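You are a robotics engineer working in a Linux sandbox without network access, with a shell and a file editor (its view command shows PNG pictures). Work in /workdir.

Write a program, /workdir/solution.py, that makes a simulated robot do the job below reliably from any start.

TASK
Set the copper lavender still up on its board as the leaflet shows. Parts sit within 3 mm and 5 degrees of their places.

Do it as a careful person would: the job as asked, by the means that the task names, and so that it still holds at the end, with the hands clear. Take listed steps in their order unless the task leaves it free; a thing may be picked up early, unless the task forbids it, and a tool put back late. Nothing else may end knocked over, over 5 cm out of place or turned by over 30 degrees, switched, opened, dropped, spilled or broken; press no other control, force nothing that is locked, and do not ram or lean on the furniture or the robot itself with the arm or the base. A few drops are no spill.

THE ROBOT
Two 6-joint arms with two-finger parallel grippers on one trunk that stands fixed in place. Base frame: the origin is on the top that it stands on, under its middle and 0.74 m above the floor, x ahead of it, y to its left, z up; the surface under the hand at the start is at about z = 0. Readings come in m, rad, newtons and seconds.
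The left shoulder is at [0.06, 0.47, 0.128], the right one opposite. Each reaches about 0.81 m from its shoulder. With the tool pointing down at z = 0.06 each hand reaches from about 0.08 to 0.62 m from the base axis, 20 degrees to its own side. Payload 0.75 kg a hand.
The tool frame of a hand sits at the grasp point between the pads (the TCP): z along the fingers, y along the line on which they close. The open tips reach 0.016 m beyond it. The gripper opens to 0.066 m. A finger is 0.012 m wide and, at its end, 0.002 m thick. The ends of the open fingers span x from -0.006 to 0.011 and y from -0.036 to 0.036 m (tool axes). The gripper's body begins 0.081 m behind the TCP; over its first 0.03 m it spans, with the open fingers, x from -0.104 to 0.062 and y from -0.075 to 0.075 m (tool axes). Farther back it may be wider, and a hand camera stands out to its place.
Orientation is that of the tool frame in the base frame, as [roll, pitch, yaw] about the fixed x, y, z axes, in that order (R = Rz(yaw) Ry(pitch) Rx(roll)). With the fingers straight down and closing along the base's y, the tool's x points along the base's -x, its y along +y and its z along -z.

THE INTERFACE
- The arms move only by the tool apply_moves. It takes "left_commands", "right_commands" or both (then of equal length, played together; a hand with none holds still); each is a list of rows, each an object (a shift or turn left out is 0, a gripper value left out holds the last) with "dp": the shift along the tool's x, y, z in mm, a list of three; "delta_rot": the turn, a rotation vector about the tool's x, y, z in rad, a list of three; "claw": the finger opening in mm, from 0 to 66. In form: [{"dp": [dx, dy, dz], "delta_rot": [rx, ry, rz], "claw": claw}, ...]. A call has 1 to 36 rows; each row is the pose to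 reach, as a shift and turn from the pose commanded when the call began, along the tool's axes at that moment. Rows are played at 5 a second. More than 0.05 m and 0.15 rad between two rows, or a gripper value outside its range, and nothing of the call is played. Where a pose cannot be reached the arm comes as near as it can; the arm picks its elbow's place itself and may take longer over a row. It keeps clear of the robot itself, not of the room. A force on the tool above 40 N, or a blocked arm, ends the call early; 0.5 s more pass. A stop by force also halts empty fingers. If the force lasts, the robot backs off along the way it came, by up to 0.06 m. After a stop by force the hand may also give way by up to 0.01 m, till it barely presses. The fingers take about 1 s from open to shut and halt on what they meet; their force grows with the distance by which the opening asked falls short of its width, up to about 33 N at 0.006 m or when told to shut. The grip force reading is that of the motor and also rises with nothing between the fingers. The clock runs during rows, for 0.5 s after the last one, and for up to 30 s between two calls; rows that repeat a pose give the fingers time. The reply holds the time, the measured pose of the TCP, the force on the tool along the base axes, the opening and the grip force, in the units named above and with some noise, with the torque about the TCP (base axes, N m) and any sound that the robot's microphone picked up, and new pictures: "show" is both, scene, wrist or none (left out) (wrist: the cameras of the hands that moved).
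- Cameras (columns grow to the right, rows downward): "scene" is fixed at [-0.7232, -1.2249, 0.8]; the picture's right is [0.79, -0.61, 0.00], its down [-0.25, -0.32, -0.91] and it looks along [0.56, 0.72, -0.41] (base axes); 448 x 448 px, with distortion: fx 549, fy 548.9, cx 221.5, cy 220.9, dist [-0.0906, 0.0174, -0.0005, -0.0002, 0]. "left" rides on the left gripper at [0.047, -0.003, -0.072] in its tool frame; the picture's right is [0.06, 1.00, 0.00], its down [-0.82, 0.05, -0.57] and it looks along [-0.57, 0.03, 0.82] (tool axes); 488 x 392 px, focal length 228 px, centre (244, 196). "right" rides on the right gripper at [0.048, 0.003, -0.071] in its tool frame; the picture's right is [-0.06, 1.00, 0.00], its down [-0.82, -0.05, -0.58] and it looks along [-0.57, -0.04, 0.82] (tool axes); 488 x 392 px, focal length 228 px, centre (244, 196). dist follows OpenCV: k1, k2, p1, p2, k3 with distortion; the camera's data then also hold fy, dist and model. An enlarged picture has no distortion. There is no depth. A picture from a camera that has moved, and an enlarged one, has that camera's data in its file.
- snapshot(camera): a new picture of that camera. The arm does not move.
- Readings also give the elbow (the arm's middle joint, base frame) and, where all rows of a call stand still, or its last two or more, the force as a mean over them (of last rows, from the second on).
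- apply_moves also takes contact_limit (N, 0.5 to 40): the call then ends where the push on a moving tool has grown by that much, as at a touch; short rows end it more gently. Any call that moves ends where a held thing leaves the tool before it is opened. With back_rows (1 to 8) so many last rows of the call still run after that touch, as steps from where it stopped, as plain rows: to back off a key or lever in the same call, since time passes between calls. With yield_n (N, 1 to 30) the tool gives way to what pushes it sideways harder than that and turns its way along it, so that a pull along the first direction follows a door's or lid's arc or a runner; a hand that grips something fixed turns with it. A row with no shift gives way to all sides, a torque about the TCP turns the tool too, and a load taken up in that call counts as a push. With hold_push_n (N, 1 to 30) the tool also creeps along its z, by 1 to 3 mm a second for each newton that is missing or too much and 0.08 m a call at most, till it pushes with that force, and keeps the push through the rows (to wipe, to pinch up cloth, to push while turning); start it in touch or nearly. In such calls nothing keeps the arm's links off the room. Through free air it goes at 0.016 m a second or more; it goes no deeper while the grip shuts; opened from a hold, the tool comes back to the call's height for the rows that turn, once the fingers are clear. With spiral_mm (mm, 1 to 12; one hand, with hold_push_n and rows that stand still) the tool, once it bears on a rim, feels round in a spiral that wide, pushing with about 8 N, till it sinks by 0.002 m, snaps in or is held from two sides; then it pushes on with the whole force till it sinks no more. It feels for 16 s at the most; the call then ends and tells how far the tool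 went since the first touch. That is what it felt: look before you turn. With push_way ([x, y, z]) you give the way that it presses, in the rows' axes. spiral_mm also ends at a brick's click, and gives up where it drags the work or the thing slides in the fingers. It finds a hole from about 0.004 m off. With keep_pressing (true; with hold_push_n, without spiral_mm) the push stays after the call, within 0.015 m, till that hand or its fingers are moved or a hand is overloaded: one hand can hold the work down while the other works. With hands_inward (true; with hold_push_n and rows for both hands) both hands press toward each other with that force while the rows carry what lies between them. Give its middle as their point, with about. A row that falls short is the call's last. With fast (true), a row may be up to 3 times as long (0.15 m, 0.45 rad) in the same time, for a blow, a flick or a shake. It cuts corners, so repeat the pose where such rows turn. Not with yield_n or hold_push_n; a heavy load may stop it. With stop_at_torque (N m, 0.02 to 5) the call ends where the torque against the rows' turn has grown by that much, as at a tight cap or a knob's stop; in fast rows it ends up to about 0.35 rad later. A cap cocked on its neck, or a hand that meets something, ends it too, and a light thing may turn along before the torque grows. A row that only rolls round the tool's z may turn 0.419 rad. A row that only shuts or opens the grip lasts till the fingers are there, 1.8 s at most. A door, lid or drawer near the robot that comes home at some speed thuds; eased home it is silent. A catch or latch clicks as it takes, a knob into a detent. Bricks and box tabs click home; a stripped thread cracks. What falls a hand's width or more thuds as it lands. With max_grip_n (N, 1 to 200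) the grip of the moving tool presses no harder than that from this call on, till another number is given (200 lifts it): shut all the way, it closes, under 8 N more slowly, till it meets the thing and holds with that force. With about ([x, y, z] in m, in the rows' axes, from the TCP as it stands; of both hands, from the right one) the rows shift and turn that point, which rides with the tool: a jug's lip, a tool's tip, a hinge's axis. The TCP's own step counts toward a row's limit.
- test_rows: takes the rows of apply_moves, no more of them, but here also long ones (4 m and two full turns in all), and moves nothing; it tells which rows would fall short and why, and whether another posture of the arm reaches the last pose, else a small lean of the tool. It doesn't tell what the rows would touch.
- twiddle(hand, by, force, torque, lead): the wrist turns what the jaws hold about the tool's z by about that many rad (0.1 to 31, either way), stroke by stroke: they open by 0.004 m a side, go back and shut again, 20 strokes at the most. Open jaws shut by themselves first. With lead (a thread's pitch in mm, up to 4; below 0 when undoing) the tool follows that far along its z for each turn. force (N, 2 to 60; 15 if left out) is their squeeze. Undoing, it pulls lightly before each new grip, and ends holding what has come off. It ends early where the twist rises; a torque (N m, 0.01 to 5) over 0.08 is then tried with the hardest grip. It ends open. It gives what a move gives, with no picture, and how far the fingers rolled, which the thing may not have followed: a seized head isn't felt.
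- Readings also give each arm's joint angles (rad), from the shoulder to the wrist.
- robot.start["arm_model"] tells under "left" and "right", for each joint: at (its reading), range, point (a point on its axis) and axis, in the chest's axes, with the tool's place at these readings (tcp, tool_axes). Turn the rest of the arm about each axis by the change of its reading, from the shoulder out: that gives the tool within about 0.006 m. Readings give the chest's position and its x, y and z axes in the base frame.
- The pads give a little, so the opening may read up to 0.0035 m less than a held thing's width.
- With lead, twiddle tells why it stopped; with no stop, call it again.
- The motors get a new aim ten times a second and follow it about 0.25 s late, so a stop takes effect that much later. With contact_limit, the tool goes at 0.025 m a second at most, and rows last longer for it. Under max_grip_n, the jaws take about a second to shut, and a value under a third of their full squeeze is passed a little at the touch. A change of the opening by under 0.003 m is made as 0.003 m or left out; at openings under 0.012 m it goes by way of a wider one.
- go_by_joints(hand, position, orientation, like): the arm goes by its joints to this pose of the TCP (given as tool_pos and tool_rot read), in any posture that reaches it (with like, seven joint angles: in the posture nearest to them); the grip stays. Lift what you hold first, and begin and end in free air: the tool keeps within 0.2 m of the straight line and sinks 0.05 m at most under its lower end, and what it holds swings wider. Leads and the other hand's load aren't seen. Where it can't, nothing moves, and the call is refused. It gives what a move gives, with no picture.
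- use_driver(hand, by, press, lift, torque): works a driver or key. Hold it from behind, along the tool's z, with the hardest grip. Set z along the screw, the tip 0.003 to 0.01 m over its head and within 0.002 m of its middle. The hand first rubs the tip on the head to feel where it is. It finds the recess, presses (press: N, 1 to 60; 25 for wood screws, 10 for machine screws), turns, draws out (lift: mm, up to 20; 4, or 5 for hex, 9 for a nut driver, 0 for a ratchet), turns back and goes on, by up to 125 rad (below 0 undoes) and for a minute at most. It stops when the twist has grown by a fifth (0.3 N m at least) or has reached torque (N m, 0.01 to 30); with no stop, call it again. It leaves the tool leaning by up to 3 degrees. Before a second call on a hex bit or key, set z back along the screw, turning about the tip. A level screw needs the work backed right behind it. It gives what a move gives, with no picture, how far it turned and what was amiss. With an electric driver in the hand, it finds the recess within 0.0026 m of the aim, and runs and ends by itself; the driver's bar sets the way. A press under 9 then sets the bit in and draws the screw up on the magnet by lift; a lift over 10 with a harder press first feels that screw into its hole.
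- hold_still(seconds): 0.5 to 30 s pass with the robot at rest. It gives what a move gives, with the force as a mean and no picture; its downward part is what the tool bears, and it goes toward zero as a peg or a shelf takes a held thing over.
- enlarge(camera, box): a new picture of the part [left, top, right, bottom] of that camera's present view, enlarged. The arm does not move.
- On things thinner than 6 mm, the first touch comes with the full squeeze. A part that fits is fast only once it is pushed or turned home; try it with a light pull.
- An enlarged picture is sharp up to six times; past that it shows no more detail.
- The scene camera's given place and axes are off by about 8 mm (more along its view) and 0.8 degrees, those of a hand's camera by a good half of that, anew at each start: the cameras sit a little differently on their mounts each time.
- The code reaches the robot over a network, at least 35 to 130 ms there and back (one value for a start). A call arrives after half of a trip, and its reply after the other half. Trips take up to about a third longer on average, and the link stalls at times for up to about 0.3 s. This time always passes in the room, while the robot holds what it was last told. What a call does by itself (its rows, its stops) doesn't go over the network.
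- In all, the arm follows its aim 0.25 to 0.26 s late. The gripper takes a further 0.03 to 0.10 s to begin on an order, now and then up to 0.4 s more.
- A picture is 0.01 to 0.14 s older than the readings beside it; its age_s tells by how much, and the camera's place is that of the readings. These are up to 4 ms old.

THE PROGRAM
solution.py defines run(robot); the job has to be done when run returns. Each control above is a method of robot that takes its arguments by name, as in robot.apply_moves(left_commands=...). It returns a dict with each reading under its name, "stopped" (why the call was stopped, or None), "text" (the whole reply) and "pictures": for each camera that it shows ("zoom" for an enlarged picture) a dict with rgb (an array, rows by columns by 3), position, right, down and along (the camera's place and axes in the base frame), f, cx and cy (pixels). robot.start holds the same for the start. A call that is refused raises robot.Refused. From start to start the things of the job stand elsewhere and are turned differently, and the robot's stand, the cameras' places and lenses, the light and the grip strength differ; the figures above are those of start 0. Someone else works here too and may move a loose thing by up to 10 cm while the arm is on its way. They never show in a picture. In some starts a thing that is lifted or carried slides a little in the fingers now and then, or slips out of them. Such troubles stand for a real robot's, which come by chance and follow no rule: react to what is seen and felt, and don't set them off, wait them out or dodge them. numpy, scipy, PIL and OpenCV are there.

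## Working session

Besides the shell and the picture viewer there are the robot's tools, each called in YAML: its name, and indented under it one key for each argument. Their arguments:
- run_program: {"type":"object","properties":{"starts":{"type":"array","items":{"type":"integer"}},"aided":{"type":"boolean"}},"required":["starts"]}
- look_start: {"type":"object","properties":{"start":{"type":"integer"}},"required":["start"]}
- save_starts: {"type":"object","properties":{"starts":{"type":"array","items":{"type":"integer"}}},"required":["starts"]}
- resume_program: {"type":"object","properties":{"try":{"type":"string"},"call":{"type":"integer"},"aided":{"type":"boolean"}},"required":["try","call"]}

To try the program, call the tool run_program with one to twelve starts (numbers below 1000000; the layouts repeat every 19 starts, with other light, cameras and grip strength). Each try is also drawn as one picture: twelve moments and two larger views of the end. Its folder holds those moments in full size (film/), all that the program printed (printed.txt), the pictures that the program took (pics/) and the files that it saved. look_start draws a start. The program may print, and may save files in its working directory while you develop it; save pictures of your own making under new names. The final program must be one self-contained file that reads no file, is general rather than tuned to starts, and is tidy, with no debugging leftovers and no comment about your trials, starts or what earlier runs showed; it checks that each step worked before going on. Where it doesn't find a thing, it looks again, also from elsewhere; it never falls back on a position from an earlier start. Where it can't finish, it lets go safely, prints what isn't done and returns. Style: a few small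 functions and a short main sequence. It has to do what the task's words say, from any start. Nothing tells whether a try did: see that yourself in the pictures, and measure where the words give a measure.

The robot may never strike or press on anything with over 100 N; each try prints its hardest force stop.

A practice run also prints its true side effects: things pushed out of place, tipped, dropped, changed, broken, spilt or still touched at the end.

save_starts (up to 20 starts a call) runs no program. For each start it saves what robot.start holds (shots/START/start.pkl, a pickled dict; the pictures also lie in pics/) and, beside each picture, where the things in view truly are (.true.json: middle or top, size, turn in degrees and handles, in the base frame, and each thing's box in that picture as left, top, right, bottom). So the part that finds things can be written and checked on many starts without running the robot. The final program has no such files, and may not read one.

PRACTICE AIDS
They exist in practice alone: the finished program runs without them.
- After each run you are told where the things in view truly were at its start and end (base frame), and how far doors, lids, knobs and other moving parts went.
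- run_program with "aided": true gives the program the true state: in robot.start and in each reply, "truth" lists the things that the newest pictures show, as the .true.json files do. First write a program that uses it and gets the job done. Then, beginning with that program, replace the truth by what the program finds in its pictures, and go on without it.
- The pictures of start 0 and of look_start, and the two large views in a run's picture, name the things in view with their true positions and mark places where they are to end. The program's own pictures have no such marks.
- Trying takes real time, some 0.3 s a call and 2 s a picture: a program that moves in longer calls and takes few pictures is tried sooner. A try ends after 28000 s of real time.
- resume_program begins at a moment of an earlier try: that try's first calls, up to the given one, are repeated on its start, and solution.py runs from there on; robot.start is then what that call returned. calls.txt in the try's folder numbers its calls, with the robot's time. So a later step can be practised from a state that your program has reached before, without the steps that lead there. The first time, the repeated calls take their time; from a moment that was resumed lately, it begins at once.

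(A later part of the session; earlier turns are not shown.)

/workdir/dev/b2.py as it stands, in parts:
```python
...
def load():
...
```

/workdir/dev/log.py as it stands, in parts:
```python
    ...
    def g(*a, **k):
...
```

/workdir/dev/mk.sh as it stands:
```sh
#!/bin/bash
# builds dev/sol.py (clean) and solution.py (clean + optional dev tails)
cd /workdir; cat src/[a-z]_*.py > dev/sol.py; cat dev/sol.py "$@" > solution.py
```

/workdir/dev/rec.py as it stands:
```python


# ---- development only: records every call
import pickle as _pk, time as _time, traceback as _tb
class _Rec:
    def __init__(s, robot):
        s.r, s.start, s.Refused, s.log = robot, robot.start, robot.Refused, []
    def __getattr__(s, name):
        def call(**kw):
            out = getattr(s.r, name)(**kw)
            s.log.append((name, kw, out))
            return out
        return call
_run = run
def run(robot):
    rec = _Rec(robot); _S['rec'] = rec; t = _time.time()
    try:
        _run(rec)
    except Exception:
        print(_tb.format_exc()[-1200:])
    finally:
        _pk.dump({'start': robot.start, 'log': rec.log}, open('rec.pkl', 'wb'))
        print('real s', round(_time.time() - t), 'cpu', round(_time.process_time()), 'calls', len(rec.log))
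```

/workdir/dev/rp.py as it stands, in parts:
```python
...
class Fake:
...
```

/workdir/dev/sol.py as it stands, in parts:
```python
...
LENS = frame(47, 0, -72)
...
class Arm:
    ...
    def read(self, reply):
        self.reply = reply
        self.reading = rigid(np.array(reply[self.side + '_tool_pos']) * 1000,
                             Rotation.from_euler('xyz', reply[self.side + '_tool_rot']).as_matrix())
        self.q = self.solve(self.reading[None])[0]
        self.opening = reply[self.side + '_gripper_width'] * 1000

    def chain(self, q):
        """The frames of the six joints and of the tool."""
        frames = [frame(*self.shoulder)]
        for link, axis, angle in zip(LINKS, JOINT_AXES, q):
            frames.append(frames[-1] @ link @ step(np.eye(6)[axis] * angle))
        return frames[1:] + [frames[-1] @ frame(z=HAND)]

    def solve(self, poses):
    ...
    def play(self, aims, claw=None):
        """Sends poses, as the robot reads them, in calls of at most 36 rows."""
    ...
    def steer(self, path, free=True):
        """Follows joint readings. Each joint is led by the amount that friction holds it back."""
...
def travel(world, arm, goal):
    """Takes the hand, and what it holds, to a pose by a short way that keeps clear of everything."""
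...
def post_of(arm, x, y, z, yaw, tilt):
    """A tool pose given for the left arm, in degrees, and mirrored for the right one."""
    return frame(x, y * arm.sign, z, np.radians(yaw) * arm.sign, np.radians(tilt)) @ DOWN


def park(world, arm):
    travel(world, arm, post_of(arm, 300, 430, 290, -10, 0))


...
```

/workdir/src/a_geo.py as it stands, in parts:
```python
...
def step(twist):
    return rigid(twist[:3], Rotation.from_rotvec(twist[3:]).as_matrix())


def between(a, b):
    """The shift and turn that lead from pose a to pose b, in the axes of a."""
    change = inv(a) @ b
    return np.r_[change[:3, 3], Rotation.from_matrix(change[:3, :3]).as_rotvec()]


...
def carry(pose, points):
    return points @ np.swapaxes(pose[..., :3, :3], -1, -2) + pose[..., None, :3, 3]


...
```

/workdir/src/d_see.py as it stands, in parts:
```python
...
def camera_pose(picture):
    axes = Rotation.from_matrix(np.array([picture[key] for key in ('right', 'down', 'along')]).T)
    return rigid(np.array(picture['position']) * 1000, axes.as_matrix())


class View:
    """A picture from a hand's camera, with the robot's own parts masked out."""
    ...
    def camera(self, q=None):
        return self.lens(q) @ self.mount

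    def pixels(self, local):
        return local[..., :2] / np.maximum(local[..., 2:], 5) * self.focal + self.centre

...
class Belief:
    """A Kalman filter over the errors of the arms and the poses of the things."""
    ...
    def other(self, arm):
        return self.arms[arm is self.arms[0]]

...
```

```bash
cd /workdir && cat runs/010_start0/log.txt; ls runs/010_start0/ov
```

```text
0 find_all 
38    board (array([274.69, -53.06,  -0.  ]), -91)
38    burner (array([159.5 , 129.2 ,  -0.05]), 0)
38    ring (array([149.71, 240.06,  -0.14]), 0)
38    boiler (array([395.62, 159.17,  -0.01]), 0)
38    column (array([233.24, 360.82,   0.02]), 0)
38    sieve (array([395.08,  -6.46,   0.04]), 0)
38    head (array([449.32, 320.04,   0.03]), 0)
38    flask (array([ 149.35, -172.9 ,   -0.06]), 0)
38    cooler (array([  22.47, -311.95,   -0.  ]), -179)
38    pipe (array([ 423.49, -251.13,   -0.06]), -84)
38    holder (array([ 422.95, -250.51,   -0.07]), -84)
38    leaflet (array([510.,  15.,  -0.]), 2)
38    fingers None
38 plan_move  burner  
38   plan 0.0 left tilt 0
38 pick  burner left 
42   fit burner 0.95 at [160.01 127.58  -0.05] d [ 0.52 -1.62 -0.  ] [ 0. -0.  0.]
45   reach 3 [-1.28  1.02 -0.82] [-0.13  0.31  0.11]
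46   fit burner 0.96 at [159.98 127.74  -0.05] d [-0.03  0.16  0.  ] [-0.  -0.1  0. ]
49   reach 3 [ 0.5  -0.12  0.15] [ 0.03  0.06 -0.33]
50   fit burner 0.94 at [159.98 127.69  -0.05] d [-0.   -0.05 -0.  ] [-0. -0.  0.]
50   reach 0 [ 0.49  0.02 -0.11] [ 0.09  0.13 -0.37]
52   width 41.8
52 place  burner 
53 look_out  right   
54   post [ 153.98 -173.57  108.06   60.74   35.39   -1.39]
56   fit board 0.45 at [274.67 -53.09  -0.  ] d [ 0. -0. -0.] [0. 0. 0.]
56   fit burner 0.94 at [276.87  43.46  52.36] d [ 1.31 -0.45  0.78] [ 0.  -0.7 -0. ]
57   reach 1 [-0.22  0.12  0.33] [ 0.49  0.27 -0.36]
61   reach 4 [ 0.88  0.05 -0.15] [ 0.12 -0.33  0.33]
63   fit board 0.62 at [275.68 -53.07  -0.  ] d [-0.04  1.04 -0.  ] [ 0. -0.  0.]
63   fit burner 0.94 at [274.03  42.24  20.28] d [-0.6   0.67 -0.18] [ 0.   0.4 -0. ]
67   reach 4 [-0.22  0.93 -1.6 ] [ 0.19  0.18 -0.12]
70   fit board 0.61 at [275.65 -52.93   0.  ] d [-0.03 -0.07  0.  ] [-0.  0.  0.]
70   fit burner 0.94 at [277.46  41.51  15.34] d [-0.07  0.04 -0.18] [0.1 0.2 0. ]
70   misfit burner [0.54 0.84 0.12] [ 0.04 -0.53]
70 let_go  left  
73 check_seated  burner left
75   fit board 0.64 at [275.72 -52.93   0.  ] d [-0.01  0.02  0.  ] [-0.  0.  0.]
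75   fit burner 0.91 at [277.76  41.27  15.18] d [ 0.04 -0.23 -0.07] [-0.1 -0.7 -0. ]
75   misfit burner [0.84 0.68 0.7 ] [ 0.34 -0.77]
75 plan_move  ring  
75   plan 0.0 left tilt 0
75 pick  ring left 
79   fit ring 0.93 at [148.82 238.4   -0.12] d [-0.59 -1.57 -0.  ] [ 0.1 -0.1  0. ]
80   reach 1 [0.14 0.1  0.64] [ 0.18 -0.39 -0.05]
81   fit ring 0.9 at [148.85 238.41  -0.13] d [ 0.03  0.01 -0.01] [ 0.  -0.1  0. ]
85   reach 4 [-0.18  0.81 -1.05] [ 0.11  0.08 -0.21]
86   fit ring 0.88 at [149.   238.54  -0.15] d [ 0.15  0.12 -0.02] [ 0.  -0.1 -0. ]
90   reach 4 [0.11 0.2  0.36] [ 0.05 -0.17  0.34]
92   width 3.0
92 place  ring 
93 look_out  right   
94   post [ 154.96 -174.5   106.34   60.62   35.2    -0.99]
96   fit board,burner 0.63 at [277.38  41.62  15.18] d [-0.25  0.29  0.68] [ 0.1 -0.  -0. ]
96   fit ring 0.96 at [277.78  44.95  47.05] d [ 1.49 -0.41  0.59] [ 0.1 -0.1  0.4]
100   reach 4 [-2.14  1.92 -4.27] [0.8 0.6 0. ]
104   reach 4 [0.44 0.6  0.71] [ 0.08  0.05 -0.27]
106   fit board,burner 0.67 at [277.48  41.51  15.21] d [ 0.04 -0.1   0.01] [0. 0. 0.]
106   fit ring 0.96 at [277.76  43.8   23.33] d [-0.19  1.06  0.27] [ 0.5 -0.1 -0.3]
110   reach 4 [ 0.35 -0.8  -0.27] [-0.22 -0.08 -0.01]
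113   fit board,burner 0.67 at [277.63  41.46  15.22] d [ 0.05 -0.06  0.  ] [-0.  0.  0.]
113   fit ring 0.88 at [277.39  42.72  14.56] d [-0.05 -0.23 -0.29] [0.1 0.2 0.1]
113   misfit ring [0.61 0.06 0.11] [-0.15  0.59]
113 let_go  left  
116 check_seated  ring left
118   fit board,burner 0.69 at [277.69  41.42  15.22] d [ 0.   -0.02  0.01] [-0.  0.  0.]
118   fit ring 0.94 at [277.34  42.86  14.43] d [ 0.05  0.14 -0.03] [ 0.1 -0.2  0. ]
118   misfit ring [ 0.76 -0.07  0.18] [-0.2   0.73]
118 plan_move  boiler  
118   plan 0.0 left tilt 0
118 pick  boiler left 
122   fit boiler 0.88 at [394.82 158.7   -0.16] d [-0.97 -0.79 -0.15] [-0.1 -0.1  0. ]
124   reach 2 [ 0.14  0.21 -0.17] [ 0.11 -0.05 -0.14]
125   fit boiler 0.89 at [394.66 158.86  -0.2 ] d [-0.16  0.16 -0.04] [-0.1 -0.1  0. ]
129   reach 4 [-0.76 -0.56 -0.36] [ 0.13  0.15 -0.06]
130   fit boiler 0.92 at [394.56 159.    -0.22] d [-0.1   0.14 -0.03] [-0.  -0.1  0. ]
134   reach 4 [-0.44  0.59 -1.23] [-0.08  0.24 -0.03]
136   width 56.3
136 place  boiler 
137 look_out  right   
138   post [156.47 -92.03 127.46  48.72  35.45  -0.81]
140   fit board,burner,ring 0.9 at [277.46  42.87  14.61] d [ 0.18 -0.13  0.11] [ 0.1 -0.1  0. ]
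140   fit boiler 0.88 at [278.19  44.02  96.84] d [ 1.19 -0.5   2.13] [ 0. -0.  0.]
144   reach 4 [ 0.71  1.64 -1.04] [0.41 0.09 0.14]
148   reach 4 [-0.86 -0.04  0.04] [ 0.14  0.22 -0.01]
150   fit board,burner,ring 0.79 at [277.27  43.06  14.46] d [-0.    0.02 -0.09] [-0. -0. -0.]
150   fit boiler 0.88 at [276.05  44.04  66.16] d [-0.19  0.76 -0.52] [-0.1  0.1  0.1]
154   reach 4 [ 1.28 -0.31  0.64] [-0.22 -0.33 -0.03]
157   fit board,burner,ring 0.82 at [277.32  42.98  14.43] d [ 0.1  -0.12 -0.03] [-0. -0. -0.]
157   fit boiler 0.92 at [277.4   42.37  54.19] d [-0.47 -0.3  -0.13] [ 0.2  0.3 -0.1]
157   misfit boiler [0.68 0.14 0.21] [ 0.25 -0.63]
157 let_go  left  
042_burner.jpg
046_burner.jpg
050_burner.jpg
056_burner.jpg
063_burner.jpg
070_burner.jpg
075_burner.jpg
079_ring.jpg
081_ring.jpg
086_ring.jpg
096_ring.jpg
106_ring.jpg
113_ring.jpg
118_ring.jpg
122_boiler.jpg
125_boiler.jpg
130_boiler.jpg
140_boiler.jpg
150_boiler.jpg
157_boiler.jpg
```

```bash
cd /workdir && cat > dev/ov.py <<'E'
import sys,cv2,glob,numpy as np
d=sys.argv[1]; ims=[cv2.imread(sorted(glob.glob(f'/workdir/runs/{d}/ov/{int(n):03d}_*'))[-1]) for n in sys.argv[3:]]
w=max(i.shape[1] for i in ims); o=np.vstack([cv2.copyMakeBorder(i,0,0,0,w-i.shape[1],0) for i in ims]); s=float(sys.argv[2])
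cv2.imwrite('/workdir/view/a.png',cv2.resize(o,None,fx=s,fy=s,interpolation=cv2.INTER_AREA))
E
python3 dev/ov.py 010_start0 1 56 63 150
cat > dev/q1.py <<'E'
from rp import *
d=pickle.load(open(sys.argv[1]+'/rec.pkl','rb')); W=Belief(Fake(d))
lo,hi=int(sys.argv[2]),int(sys.argv[3])
for i,(n,kw,o) in enumerate(d['log']):
    if n!='apply_moves': continue
    for a in W.arms:
        c=kw.get(a.side+'_commands')
        if not c: continue
        q0=a.q; aim0=a.solve(a.aim[None])[0]; a.aim=a.aim@step(np.r_[c[-1]['dp'],c[-1]['delta_rot']]); a.read(o); qa=a.solve(a.aim[None])[0]
        if lo<=i<hi: print(i+1,a.side[0],len(c),'dq',((a.q-q0)*1000).round(1),'daim',((qa-aim0)*1000).round(1),'lag',((a.q-qa)*1000).round(1))
E
python3 dev/q1.py runs/010_start0 40 160
```

```text
41 l 18 dq [-1126.4   497.3   222.7   -12.7  -641.8  -151.9] daim [-1107.9   509.    228.    -38.1  -656.2  -126.7] lag [ -3.4 -10.5   2.7   8.2   7.1 -12.6]
43 l 8 dq [  -4.7   56.2   41.6    5.7 -108.1    3. ] daim [  -0.6   62.6   50.3   -2.9 -105.6    3.4] lag [ -7.5 -16.9  -5.9  16.8   4.6 -13. ]
44 l 5 dq [ 9.   4.2  6.5 -9.2 -4.6  8. ] daim [ 4.8  4.4  3.9 -4.8 -1.   4.8] lag [ -3.2 -17.2  -3.3  12.4   1.   -9.8]
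45 l 4 dq [ 5.9  4.3  1.8 -4.3  5.6  1.1] daim [ 4.8  1.9 -5.1 -4.   8.8  2.6] lag [ -2.2 -14.8   3.5  12.1  -2.3 -11.3]
47 l 6 dq [  1.5  33.7  19.9  -0.5 -63.6   3.1] daim [  1.8  34.   26.8   0.2 -65.1   0.5] lag [ -2.5 -15.1  -3.4  11.4  -0.7  -8.7]
48 l 4 dq [  0.6   1.2  -0.9   0.9   1.6 -16.9] daim [  1.1 -14.4  -5.1  -0.1   5.5 -21.2] lag [-3.1  0.5  0.8 12.4 -4.6 -4.4]
49 l 4 dq [ 2.9 -0.3 -1.  -1.9  3.3 12. ] daim [  0.8 -14.4   5.1  -0.7   0.8  20.4] lag [ -0.9  14.5  -5.4  11.2  -2.1 -12.9]
51 l 4 dq [ 0.9 -1.5  2.3 -2.1 -1.   6.1] daim [0. 0. 0. 0. 0. 0.] lag [-0.  13.  -3.   9.1 -3.  -6.9]
52 l 7 dq [ -1.  -51.3 -32.7   6.5  93.6   0.5] daim [ -2.6 -59.6 -46.8  10.7  95.1  -4.2] lag [ 1.5 21.4 11.1  5.  -4.6 -2.1]
53 l 13 dq [ 185.4  335.9 -614.6  -13.9  278.3   25.6] daim [ 187.   369.6 -612.2  -13.7  273.1   22.2] lag [ -0.  -12.4   8.8   4.8   0.6   1.3]
54 r 17 dq [ 1254.9    -9.7   763.1  -494.7 -1285.4   751.3] daim [ 1236.3    10.6   771.9  -460.3 -1303.8   713.3] lag [  1.7 -10.7  -7.7 -27.   17.3  22.7]
57 l 7 dq [  0.9  34.8  27.4  -8.  -57.6  10.3] daim [ -2.7  29.9  52.   -8.8 -72.3  15.7] lag [  3.5  -7.6 -15.8   5.6  15.4  -4.1]
58 l 4 dq [ -3.1  -1.5  25.2  19.8 -31.9  -1.2] daim [ -3.6   4.1  13.   22.1 -20.6  -8.3] lag [  4.  -13.2  -3.6   3.3   4.1   3. ]
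59 l 4 dq [  1.    4.2  -3.9 -20.7   1.9   2.6] daim [  7.2   2.  -17.4 -21.    6.   10.4] lag [ -2.2 -11.    9.8   3.6  -0.   -4.8]
60 l 4 dq [ 0.3  0.2 -3.1 13.4 -1.9 -1.9] daim [  1.  -26.1  -1.1  16.2  -5.3 -10.1] lag [-2.8 15.3  7.8  0.8  3.4  3.4]
61 l 4 dq [ 0.1  0.3 -0.7 -4.1  1.8 -9.6] daim [  0.8  -0.7  15.  -14.6   4.9  -0.2] lag [-3.5 16.3 -7.9 11.3  0.3 -6. ]
64 l 4 dq [ 5.9 -2.4  2.4  8.5 -3.   7.2] daim [  5.3   0.1  -8.6  17.3 -11.1   5.1] lag [-2.8 13.8  3.1  2.4  8.3 -3.8]
65 l 4 dq [ -4.7   4.1  -2.1 -11.4  -9.1  -0.7] daim [ -8.1  27.1  -7.7 -13.7  -2.7  -4.2] lag [ 0.6 -9.2  8.7  4.8  1.9 -0.3]
66 l 4 dq [ 3.8  0.3 -1.6  9.7  0.1 -3.5] daim [  7.9 -25.9  -0.2   9.2   6.5  -0.7] lag [-3.5 17.1  7.3  5.3 -4.5 -3.1]
67 l 4 dq [ 2.  -0.4  3.4 -8.   4.5  6.5] daim [ 0.4 -1.5 15.6 -6.9  2.7  3.8] lag [-1.9 18.2 -5.   4.3 -2.7 -0.3]
68 l 7 dq [ -1.7   4.    5.    2.4 -15.9  -4. ] daim [ -5.7  36.8   9.    3.4 -27.4  -0.2] lag [  2.  -14.6  -8.9   3.4   8.7  -4.2]
71 l 4 dq [-0.1 -0.1  0.6  1.1 -1.3 -0.4] daim [  2.1 -18.3  -9.9  -0.7   8.2  -2.1] lag [-0.1  3.5  1.5  5.2 -0.8 -2.5]
72 l 4 dq [ 0.3 -0.4  0.4  0.2 -0.8  2.2] daim [ 0.  0. -0.  0.  0.  0.] lag [ 0.1  3.1  1.9  5.4 -1.7 -0.3]
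73 l 8 dq [ -1.  -35.5 -51.8   2.2  96.4  -2.7] daim [  0.2 -59.6 -63.1   1.5 103.5   1.4] lag [-1.1 27.2 13.3  6.1 -8.8 -4.4]
76 r 17 dq [-1243.5     4.7  -772.8   488.6  1287.9  -742.9] daim [-1234.5     5.7  -794.8   453.4  1311.3  -714. ] lag [ -7.3 -11.7  14.3   8.1  -6.1  -6.3]
77 l 4 dq [ 0.  -4.5 -4.5 -2.3  1.8  0.5] daim [0. 0. 0. 0. 0. 0.] lag [-1.  22.6  8.8  3.8 -7.  -3.8]
78 l 13 dq [  63.7 -783.   926.7   -0.6 -157.4   46. ] daim [  62.6 -771.9  947.    -2.9 -160.8   42. ] lag [  0.   11.5 -11.6   6.   -3.6   0.1]
80 l 8 dq [  -6.6   65.9   69.6   -1.2 -128.7   -5.9] daim [ -12.3   93.8   63.7    5.6 -131.9   -8.3] lag [  5.7 -16.3  -5.7  -0.8  -0.4   2.5]
82 l 6 dq [ -7.   45.6  30.4   6.1 -72.8  -7.3] daim [ -2.9  45.8  28.7   4.2 -70.4  -4.8] lag [  1.6 -16.4  -4.1   1.2  -2.7  -0. ]
83 l 4 dq [ 1.8  0.6 -0.5 -4.9 -0.3  2.6] daim [  5.4   1.6 -14.9  -4.9   4.5   1.4] lag [ -1.9 -17.5  10.3   1.2  -7.5   1.3]
84 l 4 dq [ 2.1  1.8 -3.3  4.9  1.7 -2.8] daim [ 0.6  1.2 -1.5  4.7  2.6 -1. ] lag [ -0.5 -16.8   8.6   1.5  -8.4  -0.6]
85 l 4 dq [ 1.7  1.2  4.1 -2.9 -0.5  1.4] daim [-4.3  0.1 14.6 -2.   1.6 -0.2] lag [  5.5 -15.8  -1.9   0.5 -10.5   1. ]
87 l 4 dq [-9.7 -5.6 -3.3  6.1  8.1 -7.4] daim [ -1.5 -30.7 -14.7   2.6   2.1  -0.2] lag [-2.8  9.4  9.5  3.9 -4.5 -6.2]
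88 l 4 dq [ 7.7  4.7 -0.1 -2.6 -2.7  2.3] daim [ 5.3 30.  -0.4 -0.2 -8.1 -1.1] lag [ -0.4 -15.9   9.8   1.5   0.9  -2.8]
89 l 4 dq [-0.  -1.  -2.2 -0.6 -3.8  0.4] daim [ -1.  -27.3  -0.3  -0.7  -1.2   2.2] lag [ 0.6 10.4  8.   1.6 -1.7 -4.6]
90 l 4 dq [ 1.  -2.5  3.6 -0.6  0.2 11.4] daim [-0.3 27.2 12.9 -0.7  6.5  2. ] lag [  1.9 -19.3  -1.3   1.7  -8.    4.8]
91 l 4 dq [-0.8  3.9  0.4 -1.7 -0.4 -0.8] daim [ 0.  0.  0.  0. -0.  0.] lag [  1.1 -15.5  -0.9   0.   -8.4   4. ]
92 l 7 dq [ -2.3 -66.5 -48.5   5.3 120.   -6.1] daim [  0.8 -93.7 -63.5  -1.7 120.3   4.9] lag [-1.9 11.7 14.1  7.  -8.6 -7. ]
93 l 17 dq [   28.9   716.8 -1028.5    -1.5   331.5    40.5] daim [   27.8   734.9 -1017.2     2.3   319.4    38.1] lag [-0.9 -6.4  2.9  3.2  3.5 -4.6]
94 r 17 dq [ 1229.1   -10.    772.5  -472.  -1298.9   716.8] daim [ 1223.4   -10.    790.3  -445.1 -1314.1   697.4] lag [ -1.6 -11.8  -3.5 -18.8   9.1  13. ]
97 l 6 dq [ -1.   16.4  36.4  -1.2 -69.9  -0.8] daim [ -3.3  13.7  54.8  -4.5 -78.5  -1.5] lag [  1.4  -3.7 -15.6   6.4  12.1  -3.9]
98 l 4 dq [ 0.3  0.4  9.1 -2.1 -9.6  1.1] daim [  1.  -23.9   4.8  -2.4  -4.8  -0.8] lag [  0.7  20.7 -11.2   6.7   7.4  -2. ]
99 l 4 dq [-1.5 -1.8  6.6 -0.2 -3.9 -1.4] daim [-1.1 -4.8  4.4 -1.1 -0.5  1.6] lag [ 0.2 23.6 -9.   7.7  4.  -4.9]
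100 l 4 dq [ 0.2  1.8 -0.6 -3.3 11.7  0.6] daim [ 2.1 -4.8  0.4 -1.  14.3 -1.8] lag [-1.6 30.2 -9.9  5.3  1.4 -2.5]
101 l 4 dq [  0.2  -2.7  11.6  -0.8 -23.9   1.2] daim [  0.5   1.5  11.1   4.8 -29.2   0.2] lag [-2.  26.  -9.5 -0.3  6.8 -1.5]
102 l 4 dq [ 0.9 -0.6  0.1  2.1 -4.5 -1.5] daim [ 0.4 -0.6 -9.   1.5 -0.9  2.1] lag [-1.5 26.  -0.4  0.3  3.2 -5.2]
103 l 4 dq [ 1.4 -0.4  1.3  5.3 -0.7  1.1] daim [-2.4 -0.2  0.   0.2  8.7 -2.6] lag [ 2.3 25.7  0.9  5.4 -6.2 -1.5]
104 l 4 dq [-0.3  0.4 -4.3 -4.9  7.9  5.7] daim [-1.  17.2 -9.1 -5.5  2.2  3. ] lag [ 3.   8.9  5.7  6.  -0.5  1.2]
107 l 4 dq [  1.9   1.2   6.4  -9.2 -11.6   4.7] daim [  5.3  17.9  21.4  -6.2 -18.6   5.6] lag [-0.4 -7.7 -9.3  3.   6.4  0.4]
108 l 4 dq [-0.2 -0.8  2.2  0.  -6.4  0.1] daim [ -4.1 -34.2  -8.2   2.6  -1.2  -0.4] lag [ 3.5 25.6  1.2  0.4  1.3  0.9]
109 l 4 dq [-0.1 -0.4 -0.2  2.1 -1.4 -0.6] daim [-0.6 16.9 -8.1  1.8  7.8 -1.3] lag [ 4.   8.3  9.1  0.7 -8.   1.6]
110 l 4 dq [-0.7  0.4 -1.  -0.   0.6 -0.7] daim [-0.5 16.8 -1.4  0.6  3.5 -0.9] lag [  3.9  -8.1   9.5   0.1 -10.8   1.8]
111 l 8 dq [ -0.4   3.3  16.    2.8 -17.3  -2.5] daim [  2.2  10.3  32.1  -1.4 -33.3   0.9] lag [  1.3 -15.1  -6.6   4.2   5.1  -1.6]
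114 l 4 dq [-0.2 -0.1  0.5 -0.  -0.4 -0.2] daim [ -0.1 -23.9  -6.4   1.8   8.   -2.1] lag [ 1.3  8.7  0.3  2.3 -3.3  0.4]
115 l 4 dq [ 0.  -0.1 -0.2  0.   0.3 -0. ] daim [ 0.  0.  0. -0.  0.  0.] lag [ 1.3  8.6  0.1  2.3 -3.   0.3]
116 l 8 dq [ -2.  -33.1 -76.7  -0.1 116.7  -4.4] daim [ -0.2 -55.5 -80.3   0.2 115.5  -1. ] lag [-0.6 31.   3.8  2.  -1.9 -3.1]
119 r 17 dq [-1228.9    10.9  -774.6   471.   1300.1  -716.6] daim [-1221.3    10.1  -790.4   443.4  1315.6  -694. ] lag [ -9.2 -11.   12.4   8.8  -6.4  -9.6]
120 l 4 dq [-0.4 -5.  -5.   0.1  5.  -0.6] daim [0. 0. 0. 0. 0. 0.] lag [-1.  26.  -1.2  2.1  3.1 -3.7]
121 l 9 dq [274.6 -80.1  74.4   4.4  12.2 -89.4] daim [275.7 -79.9  73.4   9.   17.3 -97.1] lag [-2.2 25.8 -0.3 -2.6 -2.   4. ]
123 l 8 dq [  -2.6   18.2   85.4    1.3 -107.6   -3.4] daim [  -7.4   60.4   89.3    1.7 -112.9   -4.2] lag [  2.7 -16.5  -4.2  -2.9   3.4   4.8]
124 l 4 dq [ 2.6  7.8 -3.6 -0.4 -2.2 -2.2] daim [  5.4   4.8 -13.6   0.9  -0.2  -1.1] lag [ -0.2 -13.5   5.8  -4.3   1.4   3.7]
126 l 6 dq [ -0.2  16.2  36.   -0.3 -55.3  -0.3] daim [ -4.9  17.3  45.    1.4 -55.7   2.2] lag [  4.5 -14.5  -3.2  -6.    1.8   1.1]
127 l 4 dq [-2.9  6.4 -4.9  1.4  3.7 -1.4] daim [ -0.8   0.8 -11.4   1.5   6.8   2.1] lag [ 2.5 -8.9  3.3 -6.1 -1.3 -2.4]
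128 l 4 dq [ 0.5 -3.   1.5  1.8 -2.2  3.9] daim [  4.7 -39.8   9.6   0.7  -6.6   1.2] lag [-1.8 27.8 -4.8 -5.   3.1  0.3]
129 l 4 dq [ 0.1 -0.6 -0.8 -3.4  0.9 -2.8] daim [ 0.6 -1.3  0.2 -9.9 -0.7 -5.4] lag [-2.3 28.5 -5.8  1.5  4.7  2.9]
131 l 4 dq [ 1.  -4.3  1.7  3.  -4.1  0.1] daim [ 0.4 -3.4  4.  10.  -5.4  3.9] lag [-1.7 27.6 -8.1 -5.4  6.  -0.9]
132 l 4 dq [ 0.7 -1.3  7.1 -0.  -5.8  0.9] daim [-5.  38.9  1.7 -3.9 -1.3  0.3] lag [  4.  -12.6  -2.6  -1.6   1.5  -0.2]
133 l 4 dq [-0.2  0.9 -1.1 -0.2  2.1 -0.2] daim [ -0.6   1.  -11.    0.    7.8  -4. ] lag [  4.4 -12.6   7.3  -1.8  -4.2   3.6]
134 l 4 dq [-1.   2.8 -2.3  1.7  2.7 -1.6] daim [-0.5  0.4 -2.   4.   0.9 -0.2] lag [  3.9 -10.3   7.   -4.1  -2.4   2.2]
135 l 4 dq [-0.3  0.7 -1.6 -0.   0.8 -0.4] daim [ 0. -0.  0. -0.  0.  0.] lag [ 3.5 -9.5  5.5 -4.1 -1.6  1.9]
136 l 7 dq [ -0.2 -29.5 -42.2  -2.1  78.4   0.2] daim [  2.4 -70.3 -53.5  -3.2  86.7   0.9] lag [ 0.9 31.3 16.8 -3.1 -9.8  1.2]
137 l 17 dq [-352.9   43.6 -303.5    6.   262.8   12.1] daim [-353.2   85.5 -306.9   -1.9  263.3   15.8] lag [  1.2 -10.6  20.2   4.8 -10.3  -2.6]
138 r 18 dq [ 1347.    261.3   435.7  -630.8 -1099.2  1098.2] daim [ 1339.1   258.4   439.8  -607.4 -1117.1  1082.1] lag [ -1.2  -8.1   8.3 -14.6  11.5   6.5]
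141 l 7 dq [ -2.5   6.1  76.7   1.2 -87.7  -1.4] daim [ -2.    2.9 101.4  -1.4 -98.8  -6.3] lag [ 0.7 -7.4 -4.5  7.4  0.8  2.3]
142 l 4 dq [ 1.3  0.3  0.3 -4.2  2.   1.6] daim [  4.1 -38.5  -7.9  -2.9  10.3   4.5] lag [-2.  31.5  3.6  6.  -7.6 -0.5]
143 l 4 dq [ 1.7 -0.3 -0.  -3.6  3.9 -2.2] daim [ 0.1 -2.2  0.  -0.3  0.1 -4.2] lag [-0.5 33.5  3.6  2.8 -3.8  1.5]
144 l 4 dq [-0.8 -1.3 -0.1  7.1  0.1 -1.3] daim [-3.3 -2.1  0.  10.4 -9.1  3.5] lag [ 2.  34.2  3.5 -0.5  5.4 -3.3]
145 l 4 dq [ -2.7  -0.8  18.9  -0.7 -23.3  -2.1] daim [ -0.3  43.6  23.6  -8.6 -20.7  -3.2] lag [ -0.4 -10.2  -1.1   7.5   2.9  -2.2]
146 l 4 dq [-0.1  5.3 -8.5 -0.3  6.2 -0.2] daim [  2.8   0.9 -15.9  -2.1   9.2   2.1] lag [-3.3 -5.7  6.3  9.3 -0.2 -4.6]
147 l 4 dq [ 0.1 -1.   0.9 -2.  -0.2  0.3] daim [  1.3 -43.   13.9  -1.9  -8.6   1.3] lag [-4.5 36.3 -6.7  9.2  8.2 -5.6]
148 l 4 dq [ 1.   0.1 -0.8 -2.   1.5  1.1] daim [ 1.3 -1.8  2.5 -0.7 -3.   1.1] lag [ -4.9  38.2 -10.1   7.8  12.7  -5.7]
151 l 4 dq [ -1.3  -1.9   2.9   8.  -10.2  -1.7] daim [-6.1  0.8  1.  13.2 -5.8 -8.8] lag [-0.1 35.5 -8.2  2.6  8.2  1.4]
152 l 4 dq [ 0.9  0.2  1.2 -4.2  0.2  1.3] daim [  4.8  44.3  -8.2 -10.3  12.3   7.2] lag [-4.  -8.6  1.2  8.7 -3.9 -4.6]
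153 l 4 dq [ 0.3  5.8 -4.4 -1.7  5.5  0.3] daim [-4.5  0.8 -8.2 -0.3  1.  -6.9] lag [ 0.8 -3.5  4.9  7.3  0.6  2.6]
154 l 4 dq [  0.8  -8.5   7.5   2.3 -10.8   0.8] daim [ -0.4 -44.1  16.4   7.8 -12.2  -0.6] lag [ 2.  32.2 -4.   1.8  2.   4.1]
155 l 11 dq [  0.5   7.   28.2  -3.1 -35.5   1.8] daim [  1.9  49.1  30.3  -3.8 -36.2   3.4] lag [ 0.6 -9.8 -6.1  2.5  2.7  2.5]
158 l 4 dq [ 0.4  0.3 -0.5 -0.1  0.1 -1.6] daim [  2.  -24.1  -6.4  -2.    0.7   3.3] lag [-0.9 14.5 -0.2  4.5  2.1 -2.4]
```

View /workdir/view/a.png

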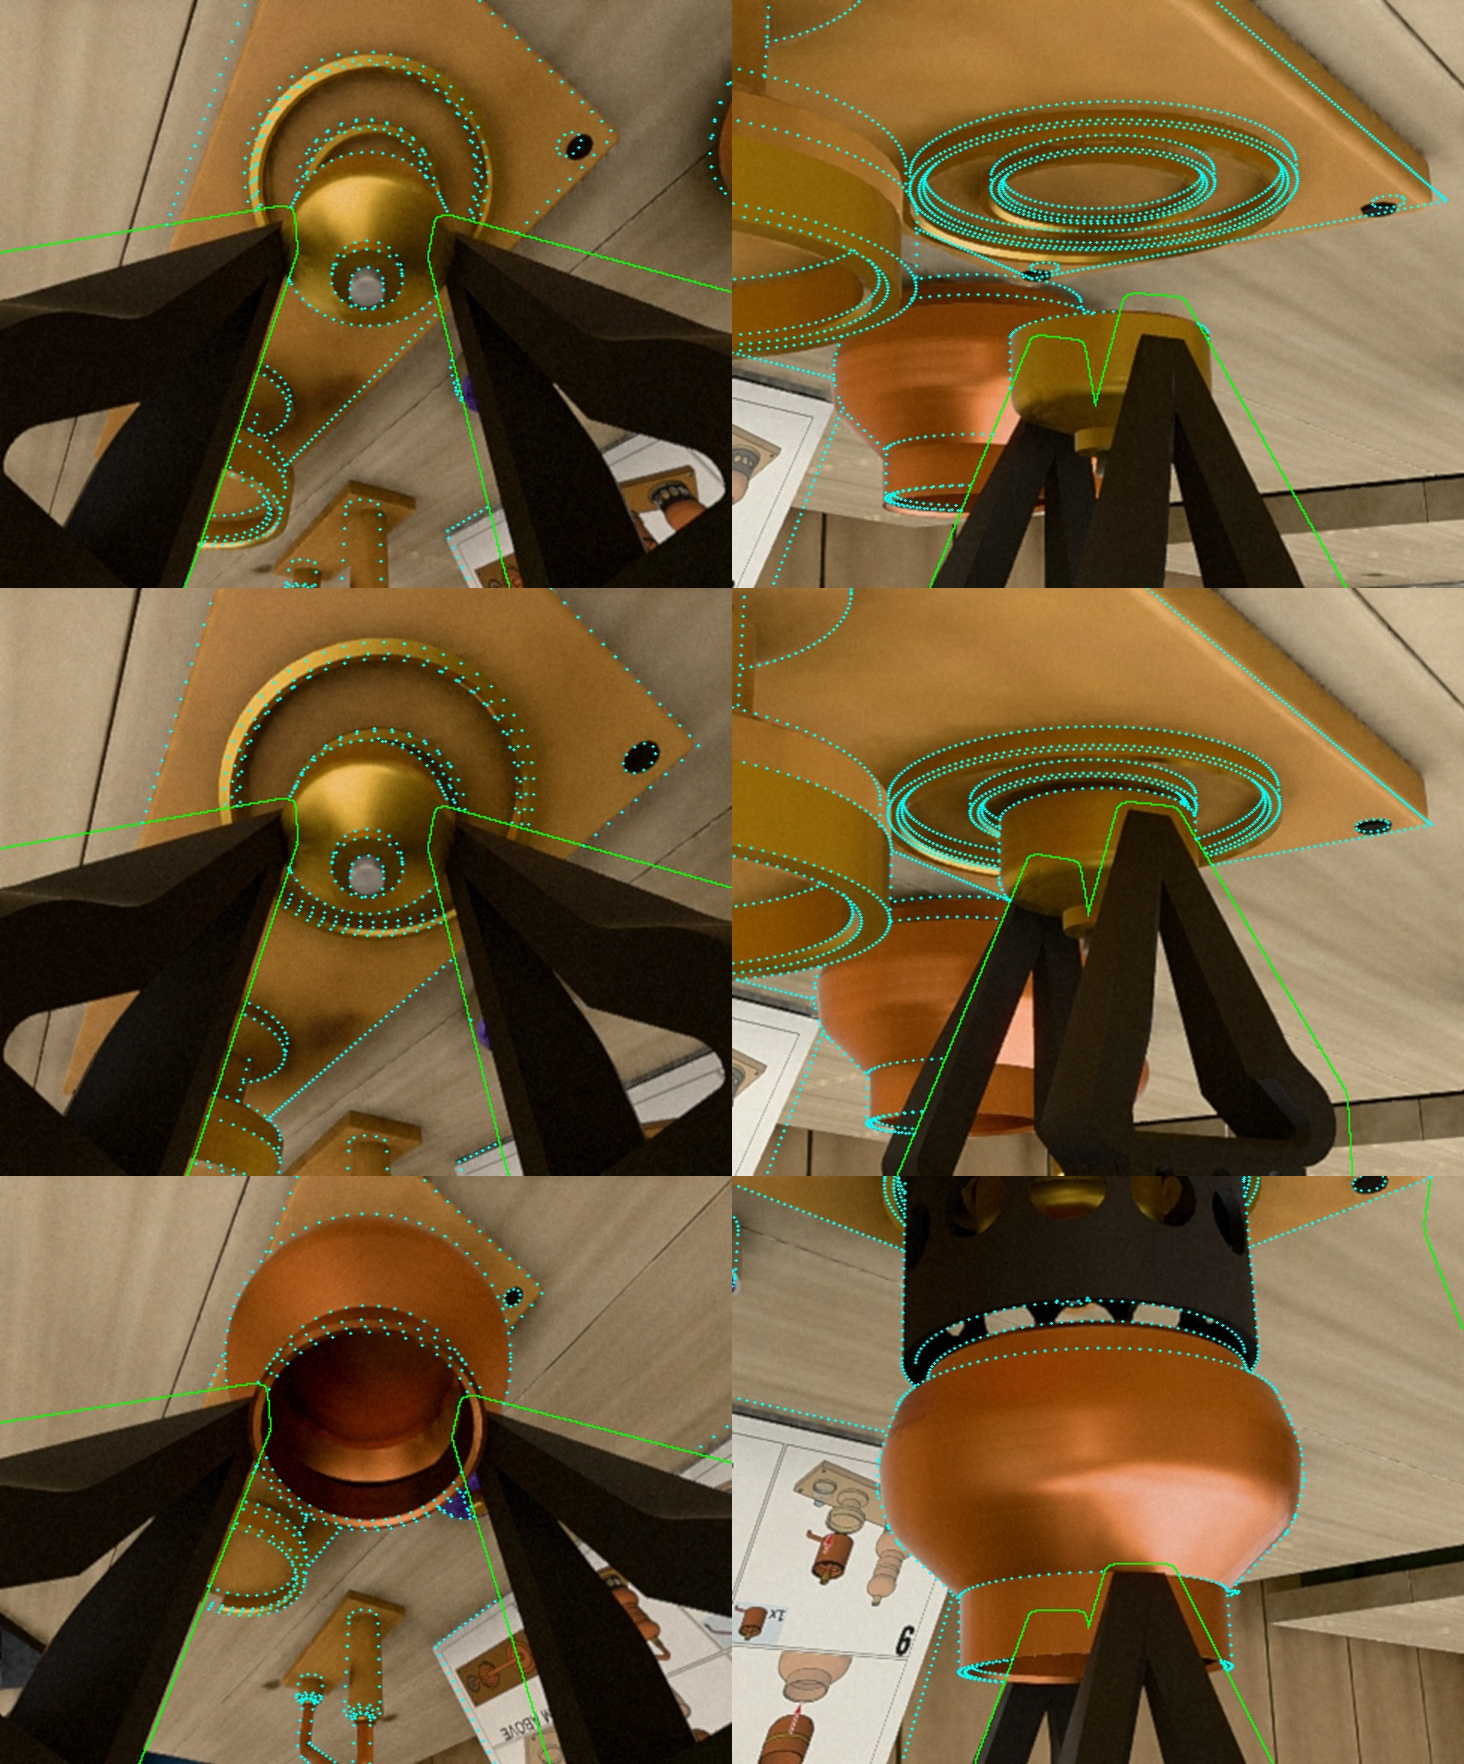

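```bash
cd /workdir && cat > dev/p5.py <<'E'


def run(robot):
    world = Belief(robot); out = []
    for arm in world.arms: park(world, arm)
    arm = world.arms[0]; R = np.random.default_rng(1)
    band = np.array([3, 17, 8, 3, 6, 4]) / 1000; mid = np.array([0, 8, 3, 0, 0, 0]) / 1000
    way = np.array([1, 1, 1, 1, -1, 1]); back = np.array([8, 10, 14, 14, 20, 14]) / 1000
    def go(qs): arm.play([arm.chain(q)[-1] for q in qs])
    for post in [(280, 50, 170, -60, 0), (370, 200, 200, -40, 10)]:
        travel(world, arm, post_of(arm, *post)); q0 = arm.q.copy()
        for mode in ('ramp1', 'ramp3', 'ramp8', 'dith1', 'dith2'):
            for k in range(10):
                t = q0 + R.uniform(-3, 3, 6) / 1000 - mid
                if mode.startswith('ramp'):
                    n = int(mode[4:]); a = t - way * (back + band)
                    go([a, a, a, t - way * (back - band)] + [t + way * (band - back * (1 - (i + 1) / n)) for i in range(n)] + [t + way * band] * 2)
                elif mode == 'dith1':
                    go([t + way * (-1) ** i * band * a for i, a in enumerate(np.linspace(3.5, .8, 16))] + [t] * 2)
                else:
                    go([t + way * (-1) ** i * band * a for i, a in enumerate(np.linspace(2, .6, 10)) for _ in (0, 1)] + [t] * 2)
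                out.append((post, mode, t, arm.q.copy()))
    for arm in world.arms:
        park(world, world.other(arm))
        travel(world, arm, post_of(arm, 230, 70, 170, -60, 10)); q0 = arm.q.copy()
        for j in (0, 1, 2, 3, 4, 5):
            for s in (1, -1, 1):
                e = np.eye(6)[j] * s * (.03 if j < 3 else .06)
                arm.steer([q0 - e, q0 - e, q0 - e / 2, q0], free=False)
                robot.enlarge(camera=arm.side, box=[183, 80, 305, 178])
    _pk2.dump(out, open('out.pkl', 'wb'))
E
bash dev/mk.sh dev/log.py dev/p5.py dev/rec.py
```

```text
(no output)
```

run_program:
  starts: [0]

```text
start 0: the program ran to its end; ended at 471 s after 180 calls; force stops 0; side effects: none; picture: runs/011_start0/film.png
truly, at the start (base frame, m): spirit burner middle [0.15, 0.131, 0.016], turned -56.0 degrees; iron stove ring middle [0.139, 0.24, 0.024], turned 81.0 degrees; copper boiler middle [0.385, 0.163, 0.032], turned -178.0 degrees; copper column middle [0.221, 0.362, 0.025], turned -93.0 degrees; lavender sieve middle [0.386, -0.001, 0.017], turned -153.0 degrees; copper onion head middle [0.438, 0.325, 0.031], turned -102.0 degrees; blue glass flask middle [0.144, -0.172, 0.02], turned -168.0 degrees; copper cooler middle [0.036, -0.297, 0.046], turned 45.0 degrees; swan neck pipe middle [0.422, -0.245, 0.077], turned -83.0 degrees; pipe holder middle [0.422, -0.245, 0.045], turned -83.0 degrees; leaflet middle [0.599, 0.025, 0.133], turned -89.0 degrees
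truly, at the end (base frame, m): spirit burner middle [0.15, 0.131, 0.016], turned -56.0 degrees; iron stove ring middle [0.139, 0.24, 0.024], turned 81.0 degrees; copper boiler middle [0.385, 0.163, 0.032], turned -178.0 degrees; copper column middle [0.221, 0.362, 0.025], turned -93.0 degrees; lavender sieve middle [0.386, -0.001, 0.017], turned -153.0 degrees; copper onion head middle [0.438, 0.325, 0.031], turned -102.0 degrees; blue glass flask middle [0.144, -0.172, 0.02], turned -168.0 degrees; copper cooler middle [0.036, -0.297, 0.046], turned 45.0 degrees; swan neck pipe middle [0.422, -0.245, 0.077], turned -83.0 degrees; pipe holder middle [0.422, -0.245, 0.045], turned -83.0 degrees; leaflet middle [0.599, 0.025, 0.133], turned -89.0 degrees
real s 279 cpu 2 calls 180
```

```bash
cd /workdir && cat > dev/q2.py <<'E'
from rp import *
out=pickle.load(open('runs/011_start0/out.pkl','rb'))
for i in range(0,100,10):
    e=np.array([(q-t)*1000 for p,m,t,q in out[i:i+10]]); print(out[i][1],'mean',e.mean(0).round(1),'sd',e.std(0).round(1))
print(np.array([(q-t)*1000 for p,m,t,q in out[10:20]]).round(1))
d=pickle.load(open('runs/011_start0/rec.pkl','rb')); W=Belief(Fake(d)); Z=[]
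for n,kw,o in d['log']:
    if n=='apply_moves':
        for a in W.arms:
            if a.side+'_commands' in kw: a.read(o)
    else:
        a=W.arms[kw['camera']=='right']; Z.append(View(o['pictures']['zoom'],a,W.other(a)))
for i in range(0,36,3):
    s=''
    for j in (1,2):
        a,b=Z[i+j-1],Z[i+j]; g=[cv2.cvtColor(v.rgb,cv2.COLOR_RGB2GRAY).astype(np.float32) for v in (a,b)]
        cam=a.camera(); ray=cam[:3,:3]@np.r_[(np.array(g[0].shape[::-1])/2-a.centre)/a.focal,1]; X=cam[:3,3]+ray*(10-cam[2,3])/ray[2]
        pr=b.pixels(carry(inv(b.camera()),X[None]))[0]-a.pixels(carry(inv(a.camera()),X[None]))[0]
        sh,_=cv2.phaseCorrelate(g[0],g[1],cv2.createHanningWindow(g[0].shape[::-1],cv2.CV_32F))
        s+=f'  dq {((b.q-a.q)*1000).round(0)} res_mm {(np.array(sh)-pr)*norm(X-cam[:3,3])/a.focal}'
    print(a.arm.side[0],i//3%6,s)
E
python3 dev/q2.py
```

```text
ramp1 mean [-0.6  5.   2.3  3.2 -2.  -0.6] sd [1.9 4.5 7.8 1.8 4.6 3.5]
ramp3 mean [-0.7  5.8  1.   4.  -1.9 -1. ] sd [0.9 2.7 2.5 1.5 2.7 1.9]
ramp8 mean [ 0.4  7.1  0.1  4.6 -0.  -1.3] sd [0.9 2.  2.3 2.9 2.8 2.2]
dith1 mean [-1.4  6.7  0.4  4.1 -1.  -1.5] sd [1.7 2.5 3.7 0.9 3.3 2.2]
dith2 mean [-0.6  8.9 -1.4  2.8  0.3 -0. ] sd [1.8 2.7 3.7 0.7 2.3 2.4]
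ramp1 mean [ 2.9  0.6  5.3 -4.5 -4.3  3.2] sd [3.2 2.5 2.1 2.2 1.7 3.8]
ramp3 mean [ 4.2  4.1  2.5 -4.9 -2.1  4.7] sd [1.9 1.8 3.3 1.6 3.  3.3]
ramp8 mean [ 3.7  3.2  3.2 -4.5 -1.7  3.3] sd [1.1 2.1 2.  2.  2.  2.1]
dith1 mean [ 2.   1.5  3.5 -5.  -0.3  3.8] sd [1.9 2.1 2.7 1.  2.2 1.8]
dith2 mean [ 1.6  0.6  4.7 -4.6 -0.   1.8] sd [1.5 3.2 4.1 1.2 2.6 3.6]
[[-1.6  2.8  4.4  4.1 -2.8 -0.8]
 [-1.   9.2 -1.6  4.3  1.2 -1.9]
 [ 0.1  9.3 -1.2  0.9 -0.4  1.1]
 [-0.7  6.4 -2.5  2.5  2.2  1. ]
 [-0.1  1.6  4.1  3.7 -6.2  0.8]
 [ 0.7  9.8 -2.1  6.3  1.4 -1.8]
 [-0.7  3.8  2.5  4.  -4.1  0.2]
 [-1.6  5.7  1.   4.2 -2.4 -0.7]
 [ 0.   3.8  2.9  4.2 -4.2 -2.6]
 [-2.4  5.3  2.3  6.1 -3.3 -5.2]]
l 0   dq [-2. -8.  5.  2. -7. -0.] res_mm [-0.5  -0.39]  dq [  0.   3. -12.  -2.  11.   2.] res_mm [-0.26  0.17]
l 1   dq [  4.   9. -13.  -2.  13.   6.] res_mm [-0.8  0.1]  dq [ -3.  -3.  12.   3. -10. -14.] res_mm [1.29 0.17]
l 2   dq [  1.   4. -10.  -0. -11.   2.] res_mm [-0.42 -0.38]  dq [-0. -7.  9.  4.  6. -1.] res_mm [-0.08  0.25]
l 3   dq [  1.   3.  -2.   5.  10. -10.] res_mm [0.2  0.71]  dq [  0.  -0.   8.  -8. -15.   9.] res_mm [ 0.31 -0.25]
l 4   dq [-5. -1. 10.  2. -0.  4.] res_mm [ 0.02 -0.28]  dq [  2.   2. -13.   1.   6. -10.] res_mm [0.2  0.55]
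l 5   dq [ 0.  1.  5.  3.  6. -3.] res_mm [0.27 0.33]  dq [ -0.   0. -14.   0.  -9.   5.] res_mm [-1.3  -0.85]
r 0   dq [ 2.  3. -2.  5.  8. -4.] res_mm [-0.21 -0.17]  dq [  3. -10.   4.  -3.  -9.   3.] res_mm [-0.43  0.31]
r 1   dq [-1.  3.  0.  2. -5.  1.] res_mm [-0.37 -0.15]  dq [-0. -1.  2. -0. -3.  0.] res_mm [ 0.08 -0.01]
r 2   dq [ -1.  -0.   7.  -1. -10.   0.] res_mm [-0.25  0.32]  dq [ -2.   3. -13.   2.  13.  -2.] res_mm [ 0.61 -0.79]
r 3   dq [ 0.  7.  3.  0.  9. -5.] res_mm [0.59 0.1 ]  dq [ 0.  1. -1. -0. -5. 14.] res_mm [-1.19  0.73]
r 4   dq [ 1.  3. -2. -1.  5. -6.] res_mm [ 0.23 -0.15]  dq [ 0. -8.  1.  3. -2.  3.] res_mm [-0.12  0.27]
r 5   dq [ 1. -7.  1.  1. -3. -2.] res_mm [ 0.05 -0.  ]  dq [-1.  3. -1.  2.  7. -6.] res_mm [ 0.33 -0.18]
```

```bash
cd /workdir && cat > dev/q3.py <<'E'
from rp import *
out=pickle.load(open('runs/011_start0/out.pkl','rb'))
d=pickle.load(open('runs/011_start0/rec.pkl','rb')); W=Belief(Fake(d)); a=W.arms[0]
for i in range(0,100,10):
    e=np.array([between(a.chain(t)[-1],a.chain(q)[-1])*[1,1,1,1e3,1e3,1e3] for p,m,t,q in out[i:i+10]]); print(out[i][1],'mean',e.mean(0).round(1),'sd',e.std(0).round(2))
J=[];J2=[]
for n,kw,o in d['log']:
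    if n=='apply_moves' and 'left_commands' in kw:
        a.read(o); j=np.array(o['left_joint angles'])[[0,1,3,4,5,6]]; J.append(np.r_[a.q,j])
J=np.array(J)
for k in range(6):
    c=np.polyfit(J[:,6+k],J[:,k],1); print(k,c.round(4),((np.polyval(c,J[:,6+k])-J[:,k])*1000).std().round(2))
print(o.keys())
M=[]
for n,kw,o in d['log']:
    if n=='apply_moves':
        for a in W.arms:
            if a.side+'_commands' in kw: a.read(o)
    elif kw['camera']=='left':
        a=W.arms[0]; M.append(between(LENS,inv(a.reading)@camera_pose(o['pictures']['zoom']))*[1,1,1,1e3,1e3,1e3]); last=o
print(np.array(M).round(1)); print(last.keys(), last['text'], {k:v for k,v in last['pictures']['zoom'].items() if k!='rgb'})
E
python3 dev/q3.py
```

```text
ramp1 mean [-0.1  0.3  3.1 -3.4  5.2  0.2] sd [0.95 0.78 0.68 1.78 1.73 2.02]
ramp3 mean [-0.4  0.4  3.  -4.2  4.7 -0.1] sd [0.24 0.45 0.71 1.48 2.93 1.62]
ramp8 mean [-0.3  1.1  3.4 -4.9  7.  -1.5] sd [0.33 0.51 0.56 2.85 2.73 2.39]
dith1 mean [-0.4  0.1  3.3 -4.4  5.8  0.1] sd [0.54 0.75 1.68 0.96 3.06 1.44]
dith2 mean [-0.6  0.2  3.8 -3.1  7.7  0.7] sd [0.66 0.79 1.12 0.64 2.35 1.64]
ramp1 mean [ 0.6  0.3  1.8  3.7  1.6 -0.8] sd [0.42 1.   0.69 1.58 2.37 1.85]
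ramp3 mean [ 0.3  0.8  2.4  3.8  4.6 -0.7] sd [0.54 0.88 0.7  1.69 1.88 2.61]
ramp8 mean [ 0.5  0.6  2.3  3.5  4.8 -1.5] sd [0.33 0.42 0.59 1.82 2.47 2.11]
dith1 mean [ 0.9 -0.1  1.6  4.4  4.7  0.6] sd [0.72 0.7  0.93 0.91 2.7  1.2 ]
dith2 mean [ 1.3 -0.2  1.6  4.   5.3 -1. ] sd [0.66 0.44 1.16 1.   2.58 2.68]
0 [-1.  0.] 0.71
1 [ 1. -0.] 0.87
2 [1. 0.] 1.04
3 [-1.01  0.  ] 0.87
4 [1. 0.] 1.03
5 [-1. -0.] 1.04
dict_keys(['stopped', 'text', '4.00 times; it has an f, cx and cy of its own', 'pictures'])
[[  -0.1   -2.6    1.2 -490.4 -461.5 1459.3]
 [  -0.2   -2.9    0.8 -488.9 -461.5 1459.6]
 [  -0.4   -2.8    0.9 -490.  -461.8 1461.1]
 [  -0.2   -2.9    1.  -489.6 -460.8 1460.3]
 [  -0.4   -3.3    1.1 -489.2 -461.4 1459.9]
 [  -0.4   -2.9    1.4 -488.1 -461.1 1461.4]
 [  -0.2   -3.     1.4 -489.9 -461.5 1460.4]
 [   0.    -3.     1.1 -490.2 -461.3 1459.5]
 [  -0.    -2.9    1.2 -489.7 -460.4 1460. ]
 [  -0.3   -2.7    1.  -488.7 -461.4 1460.5]
 [  -0.2   -3.     1.1 -489.4 -462.  1460.7]
 [  -0.4   -2.9    1.1 -488.8 -461.2 1459.8]
 [  -0.1   -2.9    1.  -488.6 -461.  1460. ]
 [  -0.2   -2.9    1.3 -487.8 -461.7 1461.2]
 [  -0.1   -2.7    1.  -488.6 -461.9 1460.7]
 [  -0.4   -3.     1.1 -490.4 -460.6 1459.9]
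 [  -0.    -2.9    1.1 -489.7 -461.4 1459.7]
 [  -0.    -2.9    1.1 -489.7 -461.2 1459.5]]
dict_keys(['stopped', 'text', '4.00 times; it has an f, cx and cy of its own', 'pictures']) 4.00 times; it has an f, cx and cy of its own {'position': array([0.2 , 0.12, 0.24]), 'right': array([ 0.84,  0.55, -0.01]), 'down': array([ 0.38, -0.57,  0.73]), 'along': array([ 0.4 , -0.61, -0.68]), 'f': 913.4, 'cx': 244.0, 'cy': 464.0, 'age_s': 0.05}
```

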